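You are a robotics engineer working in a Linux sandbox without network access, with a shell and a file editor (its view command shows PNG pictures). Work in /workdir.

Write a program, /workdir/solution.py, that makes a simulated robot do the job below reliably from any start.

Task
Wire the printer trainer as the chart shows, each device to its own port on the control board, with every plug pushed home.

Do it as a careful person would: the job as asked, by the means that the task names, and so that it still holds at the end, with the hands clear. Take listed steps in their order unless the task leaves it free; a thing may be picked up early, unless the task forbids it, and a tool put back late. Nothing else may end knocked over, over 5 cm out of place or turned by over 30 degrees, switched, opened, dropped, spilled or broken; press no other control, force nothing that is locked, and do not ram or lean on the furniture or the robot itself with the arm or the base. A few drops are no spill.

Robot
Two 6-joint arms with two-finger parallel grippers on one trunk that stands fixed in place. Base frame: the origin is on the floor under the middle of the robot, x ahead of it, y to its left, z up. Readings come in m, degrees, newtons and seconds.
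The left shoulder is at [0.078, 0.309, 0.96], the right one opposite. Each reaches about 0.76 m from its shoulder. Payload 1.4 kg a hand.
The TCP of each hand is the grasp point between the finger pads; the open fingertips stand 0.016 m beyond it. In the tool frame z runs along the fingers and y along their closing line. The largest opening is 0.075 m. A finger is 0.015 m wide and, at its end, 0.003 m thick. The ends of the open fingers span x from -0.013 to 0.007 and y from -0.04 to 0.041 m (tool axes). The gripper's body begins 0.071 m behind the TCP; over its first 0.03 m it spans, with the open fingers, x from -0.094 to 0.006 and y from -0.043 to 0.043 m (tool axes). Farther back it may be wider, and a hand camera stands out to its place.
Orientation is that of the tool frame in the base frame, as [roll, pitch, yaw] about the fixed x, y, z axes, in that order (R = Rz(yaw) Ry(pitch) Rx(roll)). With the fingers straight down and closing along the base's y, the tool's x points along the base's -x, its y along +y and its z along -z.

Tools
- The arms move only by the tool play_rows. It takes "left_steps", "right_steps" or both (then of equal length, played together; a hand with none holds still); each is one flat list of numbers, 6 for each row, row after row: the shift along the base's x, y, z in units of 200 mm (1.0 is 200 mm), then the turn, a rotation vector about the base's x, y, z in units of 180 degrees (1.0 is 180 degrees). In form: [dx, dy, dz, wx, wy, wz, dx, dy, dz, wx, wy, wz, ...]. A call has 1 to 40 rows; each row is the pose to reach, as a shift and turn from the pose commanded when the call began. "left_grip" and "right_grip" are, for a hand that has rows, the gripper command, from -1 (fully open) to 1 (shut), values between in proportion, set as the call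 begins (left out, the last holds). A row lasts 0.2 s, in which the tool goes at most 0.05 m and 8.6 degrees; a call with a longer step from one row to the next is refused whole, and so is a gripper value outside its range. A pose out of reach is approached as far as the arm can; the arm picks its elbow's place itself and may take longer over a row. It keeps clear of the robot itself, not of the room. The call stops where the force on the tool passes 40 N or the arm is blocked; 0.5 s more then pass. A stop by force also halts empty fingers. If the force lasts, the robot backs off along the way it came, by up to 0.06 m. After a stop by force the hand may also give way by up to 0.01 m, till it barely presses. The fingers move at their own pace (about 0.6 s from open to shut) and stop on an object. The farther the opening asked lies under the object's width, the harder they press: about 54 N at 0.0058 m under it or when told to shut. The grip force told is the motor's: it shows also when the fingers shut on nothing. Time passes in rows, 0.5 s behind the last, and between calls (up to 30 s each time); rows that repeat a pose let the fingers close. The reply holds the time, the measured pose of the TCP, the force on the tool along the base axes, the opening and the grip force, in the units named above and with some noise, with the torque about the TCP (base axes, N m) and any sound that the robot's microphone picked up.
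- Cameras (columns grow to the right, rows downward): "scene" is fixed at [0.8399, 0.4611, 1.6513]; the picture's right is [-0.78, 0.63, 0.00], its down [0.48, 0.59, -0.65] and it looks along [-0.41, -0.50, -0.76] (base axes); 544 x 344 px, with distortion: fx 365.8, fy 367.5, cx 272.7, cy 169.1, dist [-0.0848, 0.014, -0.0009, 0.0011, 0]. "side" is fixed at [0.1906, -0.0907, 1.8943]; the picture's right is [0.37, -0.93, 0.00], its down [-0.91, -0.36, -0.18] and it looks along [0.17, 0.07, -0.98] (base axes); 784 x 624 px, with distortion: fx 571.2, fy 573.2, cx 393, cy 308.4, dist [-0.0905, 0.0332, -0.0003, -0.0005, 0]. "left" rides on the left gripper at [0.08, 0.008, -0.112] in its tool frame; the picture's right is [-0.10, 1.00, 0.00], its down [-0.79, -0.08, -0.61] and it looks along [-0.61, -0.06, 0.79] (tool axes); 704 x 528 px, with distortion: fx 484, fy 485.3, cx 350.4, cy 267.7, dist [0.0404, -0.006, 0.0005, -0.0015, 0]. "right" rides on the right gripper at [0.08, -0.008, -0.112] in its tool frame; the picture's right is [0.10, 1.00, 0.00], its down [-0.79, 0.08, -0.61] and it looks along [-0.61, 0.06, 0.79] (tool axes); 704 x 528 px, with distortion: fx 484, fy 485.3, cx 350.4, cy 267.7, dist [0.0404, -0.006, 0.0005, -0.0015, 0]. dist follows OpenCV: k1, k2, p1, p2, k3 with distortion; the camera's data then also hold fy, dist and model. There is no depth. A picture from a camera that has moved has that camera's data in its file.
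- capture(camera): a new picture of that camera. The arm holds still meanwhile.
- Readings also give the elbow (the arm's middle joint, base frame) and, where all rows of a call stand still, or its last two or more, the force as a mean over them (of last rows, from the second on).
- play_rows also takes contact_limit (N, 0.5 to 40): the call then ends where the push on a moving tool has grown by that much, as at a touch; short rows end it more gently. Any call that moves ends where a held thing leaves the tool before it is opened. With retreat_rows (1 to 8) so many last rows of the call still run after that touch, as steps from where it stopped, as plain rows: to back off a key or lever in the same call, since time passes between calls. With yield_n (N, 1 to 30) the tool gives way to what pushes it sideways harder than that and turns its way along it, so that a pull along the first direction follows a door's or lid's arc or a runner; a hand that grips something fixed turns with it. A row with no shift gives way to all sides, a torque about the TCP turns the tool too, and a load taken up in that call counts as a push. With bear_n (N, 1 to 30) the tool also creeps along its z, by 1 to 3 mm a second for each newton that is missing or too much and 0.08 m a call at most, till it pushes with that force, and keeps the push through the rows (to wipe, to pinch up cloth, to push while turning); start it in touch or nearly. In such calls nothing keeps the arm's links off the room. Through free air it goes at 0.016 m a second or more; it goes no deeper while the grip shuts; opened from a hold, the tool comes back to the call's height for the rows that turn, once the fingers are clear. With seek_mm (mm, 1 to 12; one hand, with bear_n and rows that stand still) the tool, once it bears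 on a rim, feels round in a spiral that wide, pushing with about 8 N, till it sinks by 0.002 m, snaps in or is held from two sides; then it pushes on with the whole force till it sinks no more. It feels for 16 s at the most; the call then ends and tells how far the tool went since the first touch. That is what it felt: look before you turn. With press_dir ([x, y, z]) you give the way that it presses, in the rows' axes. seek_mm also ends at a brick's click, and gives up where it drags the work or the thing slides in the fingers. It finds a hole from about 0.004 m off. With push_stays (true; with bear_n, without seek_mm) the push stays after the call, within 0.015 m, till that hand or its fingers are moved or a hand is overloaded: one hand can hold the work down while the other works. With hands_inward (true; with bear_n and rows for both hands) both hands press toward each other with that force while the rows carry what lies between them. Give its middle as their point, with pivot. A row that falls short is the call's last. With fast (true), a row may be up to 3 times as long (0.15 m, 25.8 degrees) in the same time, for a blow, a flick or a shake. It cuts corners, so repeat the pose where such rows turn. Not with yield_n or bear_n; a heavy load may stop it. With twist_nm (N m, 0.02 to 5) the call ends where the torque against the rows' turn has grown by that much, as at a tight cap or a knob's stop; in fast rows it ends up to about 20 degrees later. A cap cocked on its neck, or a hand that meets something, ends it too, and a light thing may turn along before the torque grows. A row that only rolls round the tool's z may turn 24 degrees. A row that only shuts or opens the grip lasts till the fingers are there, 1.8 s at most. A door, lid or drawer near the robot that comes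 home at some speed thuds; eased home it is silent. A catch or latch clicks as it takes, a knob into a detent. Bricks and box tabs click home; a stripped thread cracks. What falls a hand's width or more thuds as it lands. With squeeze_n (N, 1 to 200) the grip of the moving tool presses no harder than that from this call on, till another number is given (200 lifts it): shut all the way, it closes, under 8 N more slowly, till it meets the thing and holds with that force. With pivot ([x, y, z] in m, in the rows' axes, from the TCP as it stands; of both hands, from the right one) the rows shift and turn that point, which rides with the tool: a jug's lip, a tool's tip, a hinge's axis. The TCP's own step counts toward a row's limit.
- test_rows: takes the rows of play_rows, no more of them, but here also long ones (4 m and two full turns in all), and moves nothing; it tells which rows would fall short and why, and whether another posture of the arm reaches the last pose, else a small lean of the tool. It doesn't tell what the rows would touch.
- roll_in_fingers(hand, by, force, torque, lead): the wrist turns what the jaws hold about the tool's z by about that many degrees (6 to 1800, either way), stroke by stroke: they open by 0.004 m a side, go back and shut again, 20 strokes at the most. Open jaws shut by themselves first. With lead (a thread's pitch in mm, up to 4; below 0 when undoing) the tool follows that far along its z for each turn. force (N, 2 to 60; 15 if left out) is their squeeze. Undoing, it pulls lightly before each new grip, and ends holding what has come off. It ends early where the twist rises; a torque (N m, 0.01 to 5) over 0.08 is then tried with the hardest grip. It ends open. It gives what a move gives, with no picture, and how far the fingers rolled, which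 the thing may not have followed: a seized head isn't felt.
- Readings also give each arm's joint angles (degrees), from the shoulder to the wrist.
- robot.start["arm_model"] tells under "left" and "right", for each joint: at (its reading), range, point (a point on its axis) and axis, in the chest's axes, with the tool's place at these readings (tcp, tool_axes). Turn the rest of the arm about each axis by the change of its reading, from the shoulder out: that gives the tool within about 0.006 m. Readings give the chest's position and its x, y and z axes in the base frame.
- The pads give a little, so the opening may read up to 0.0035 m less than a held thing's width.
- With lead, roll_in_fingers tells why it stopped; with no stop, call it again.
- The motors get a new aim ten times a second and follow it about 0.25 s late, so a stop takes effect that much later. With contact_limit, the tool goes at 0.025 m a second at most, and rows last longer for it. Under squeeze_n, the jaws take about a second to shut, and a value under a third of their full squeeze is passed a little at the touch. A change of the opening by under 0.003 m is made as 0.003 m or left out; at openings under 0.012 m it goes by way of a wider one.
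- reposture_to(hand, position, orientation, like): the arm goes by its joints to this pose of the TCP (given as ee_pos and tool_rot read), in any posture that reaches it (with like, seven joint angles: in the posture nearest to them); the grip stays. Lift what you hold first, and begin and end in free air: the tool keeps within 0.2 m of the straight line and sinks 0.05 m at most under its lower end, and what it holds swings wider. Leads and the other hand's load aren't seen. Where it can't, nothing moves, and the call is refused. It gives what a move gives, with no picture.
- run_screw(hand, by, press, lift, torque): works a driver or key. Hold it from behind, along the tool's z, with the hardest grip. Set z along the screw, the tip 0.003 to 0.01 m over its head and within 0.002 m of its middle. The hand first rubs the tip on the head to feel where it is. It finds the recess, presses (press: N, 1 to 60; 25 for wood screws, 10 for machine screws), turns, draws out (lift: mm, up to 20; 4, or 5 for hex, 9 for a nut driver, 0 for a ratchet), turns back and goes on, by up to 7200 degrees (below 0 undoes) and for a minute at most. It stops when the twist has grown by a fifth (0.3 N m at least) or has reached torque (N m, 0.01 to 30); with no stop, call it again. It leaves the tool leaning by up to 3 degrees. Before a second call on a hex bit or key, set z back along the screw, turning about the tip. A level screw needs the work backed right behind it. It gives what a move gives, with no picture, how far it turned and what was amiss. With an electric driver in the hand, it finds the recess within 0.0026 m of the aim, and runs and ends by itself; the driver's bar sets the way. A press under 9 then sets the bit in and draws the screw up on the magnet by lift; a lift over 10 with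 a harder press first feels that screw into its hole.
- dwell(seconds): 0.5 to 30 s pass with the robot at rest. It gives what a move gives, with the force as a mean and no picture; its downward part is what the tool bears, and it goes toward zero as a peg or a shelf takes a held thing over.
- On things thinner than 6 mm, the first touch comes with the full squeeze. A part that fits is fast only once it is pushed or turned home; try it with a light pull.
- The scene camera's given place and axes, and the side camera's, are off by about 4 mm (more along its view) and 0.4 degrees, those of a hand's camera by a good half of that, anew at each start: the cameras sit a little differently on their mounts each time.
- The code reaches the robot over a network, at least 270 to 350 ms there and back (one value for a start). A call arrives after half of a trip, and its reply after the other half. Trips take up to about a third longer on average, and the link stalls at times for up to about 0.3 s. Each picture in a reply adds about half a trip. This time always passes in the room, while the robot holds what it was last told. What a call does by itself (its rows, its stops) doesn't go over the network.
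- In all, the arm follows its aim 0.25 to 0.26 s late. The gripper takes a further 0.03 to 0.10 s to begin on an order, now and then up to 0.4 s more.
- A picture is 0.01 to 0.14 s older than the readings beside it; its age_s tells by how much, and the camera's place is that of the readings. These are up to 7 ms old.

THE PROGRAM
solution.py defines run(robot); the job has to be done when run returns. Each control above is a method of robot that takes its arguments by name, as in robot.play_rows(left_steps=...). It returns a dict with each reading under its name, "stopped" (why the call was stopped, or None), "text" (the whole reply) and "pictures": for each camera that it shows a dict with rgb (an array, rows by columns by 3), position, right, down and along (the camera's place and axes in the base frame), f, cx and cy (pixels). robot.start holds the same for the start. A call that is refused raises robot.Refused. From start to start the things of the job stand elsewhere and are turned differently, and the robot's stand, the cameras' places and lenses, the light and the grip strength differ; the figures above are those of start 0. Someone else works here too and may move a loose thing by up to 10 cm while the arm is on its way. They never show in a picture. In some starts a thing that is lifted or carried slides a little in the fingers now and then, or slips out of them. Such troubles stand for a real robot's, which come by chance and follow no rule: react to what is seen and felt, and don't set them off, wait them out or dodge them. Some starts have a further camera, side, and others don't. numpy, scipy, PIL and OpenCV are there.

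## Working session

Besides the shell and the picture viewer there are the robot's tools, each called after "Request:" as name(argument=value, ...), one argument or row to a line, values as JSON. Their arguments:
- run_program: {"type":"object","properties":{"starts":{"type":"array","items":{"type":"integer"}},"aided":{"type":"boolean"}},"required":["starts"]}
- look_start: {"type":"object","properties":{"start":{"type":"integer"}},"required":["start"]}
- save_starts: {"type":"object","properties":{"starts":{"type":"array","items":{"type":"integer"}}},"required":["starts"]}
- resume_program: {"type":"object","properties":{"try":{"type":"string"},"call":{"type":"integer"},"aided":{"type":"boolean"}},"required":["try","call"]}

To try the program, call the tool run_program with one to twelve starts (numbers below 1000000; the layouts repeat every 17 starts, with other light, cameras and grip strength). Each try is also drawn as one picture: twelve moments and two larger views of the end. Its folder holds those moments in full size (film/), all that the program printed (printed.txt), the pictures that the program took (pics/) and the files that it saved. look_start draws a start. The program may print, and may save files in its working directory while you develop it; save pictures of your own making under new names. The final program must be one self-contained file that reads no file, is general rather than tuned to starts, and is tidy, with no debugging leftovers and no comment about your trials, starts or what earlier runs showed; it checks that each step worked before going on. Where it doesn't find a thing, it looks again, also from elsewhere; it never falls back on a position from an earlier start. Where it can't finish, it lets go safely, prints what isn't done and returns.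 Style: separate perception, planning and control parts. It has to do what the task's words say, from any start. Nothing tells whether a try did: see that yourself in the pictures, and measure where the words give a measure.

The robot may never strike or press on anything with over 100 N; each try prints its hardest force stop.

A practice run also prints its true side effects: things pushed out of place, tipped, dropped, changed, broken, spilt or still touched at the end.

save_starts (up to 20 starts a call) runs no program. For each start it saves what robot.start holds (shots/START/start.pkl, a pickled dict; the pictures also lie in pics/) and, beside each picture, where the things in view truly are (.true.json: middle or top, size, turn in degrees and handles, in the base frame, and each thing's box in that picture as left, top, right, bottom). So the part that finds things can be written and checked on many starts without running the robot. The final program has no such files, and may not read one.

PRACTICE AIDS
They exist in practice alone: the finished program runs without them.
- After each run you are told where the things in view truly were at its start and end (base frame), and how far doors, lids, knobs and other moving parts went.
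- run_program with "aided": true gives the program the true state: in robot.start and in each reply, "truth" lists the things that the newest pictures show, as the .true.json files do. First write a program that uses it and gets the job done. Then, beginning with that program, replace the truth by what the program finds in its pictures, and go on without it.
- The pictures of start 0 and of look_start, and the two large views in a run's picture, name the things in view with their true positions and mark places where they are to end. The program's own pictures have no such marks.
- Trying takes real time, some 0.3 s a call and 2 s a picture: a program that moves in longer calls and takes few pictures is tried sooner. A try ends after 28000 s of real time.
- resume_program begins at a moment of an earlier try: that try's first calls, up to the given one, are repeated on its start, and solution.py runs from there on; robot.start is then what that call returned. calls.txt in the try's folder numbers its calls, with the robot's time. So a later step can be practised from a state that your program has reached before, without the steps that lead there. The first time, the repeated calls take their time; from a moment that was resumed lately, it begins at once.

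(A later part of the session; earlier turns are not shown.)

View /workdir/pics/ends41.png

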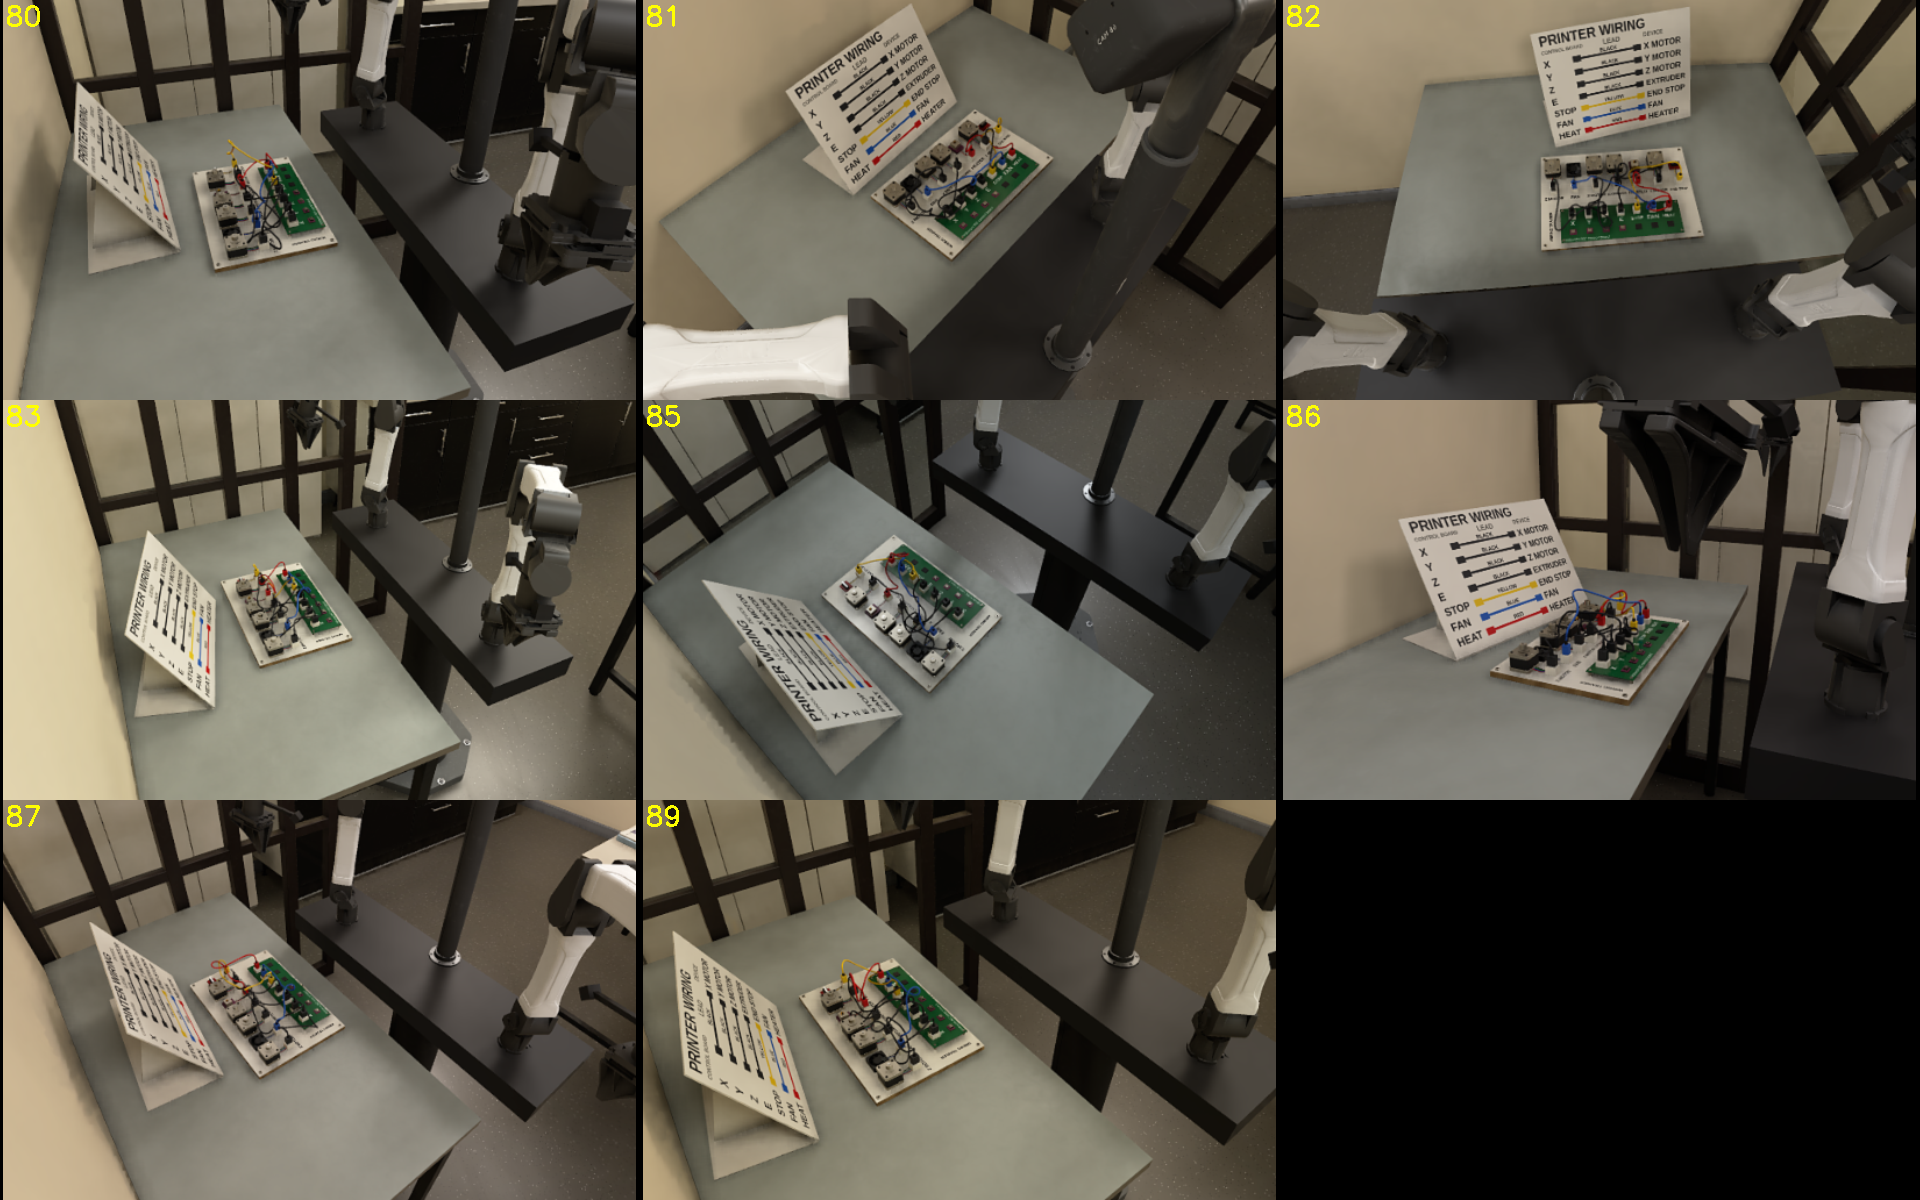

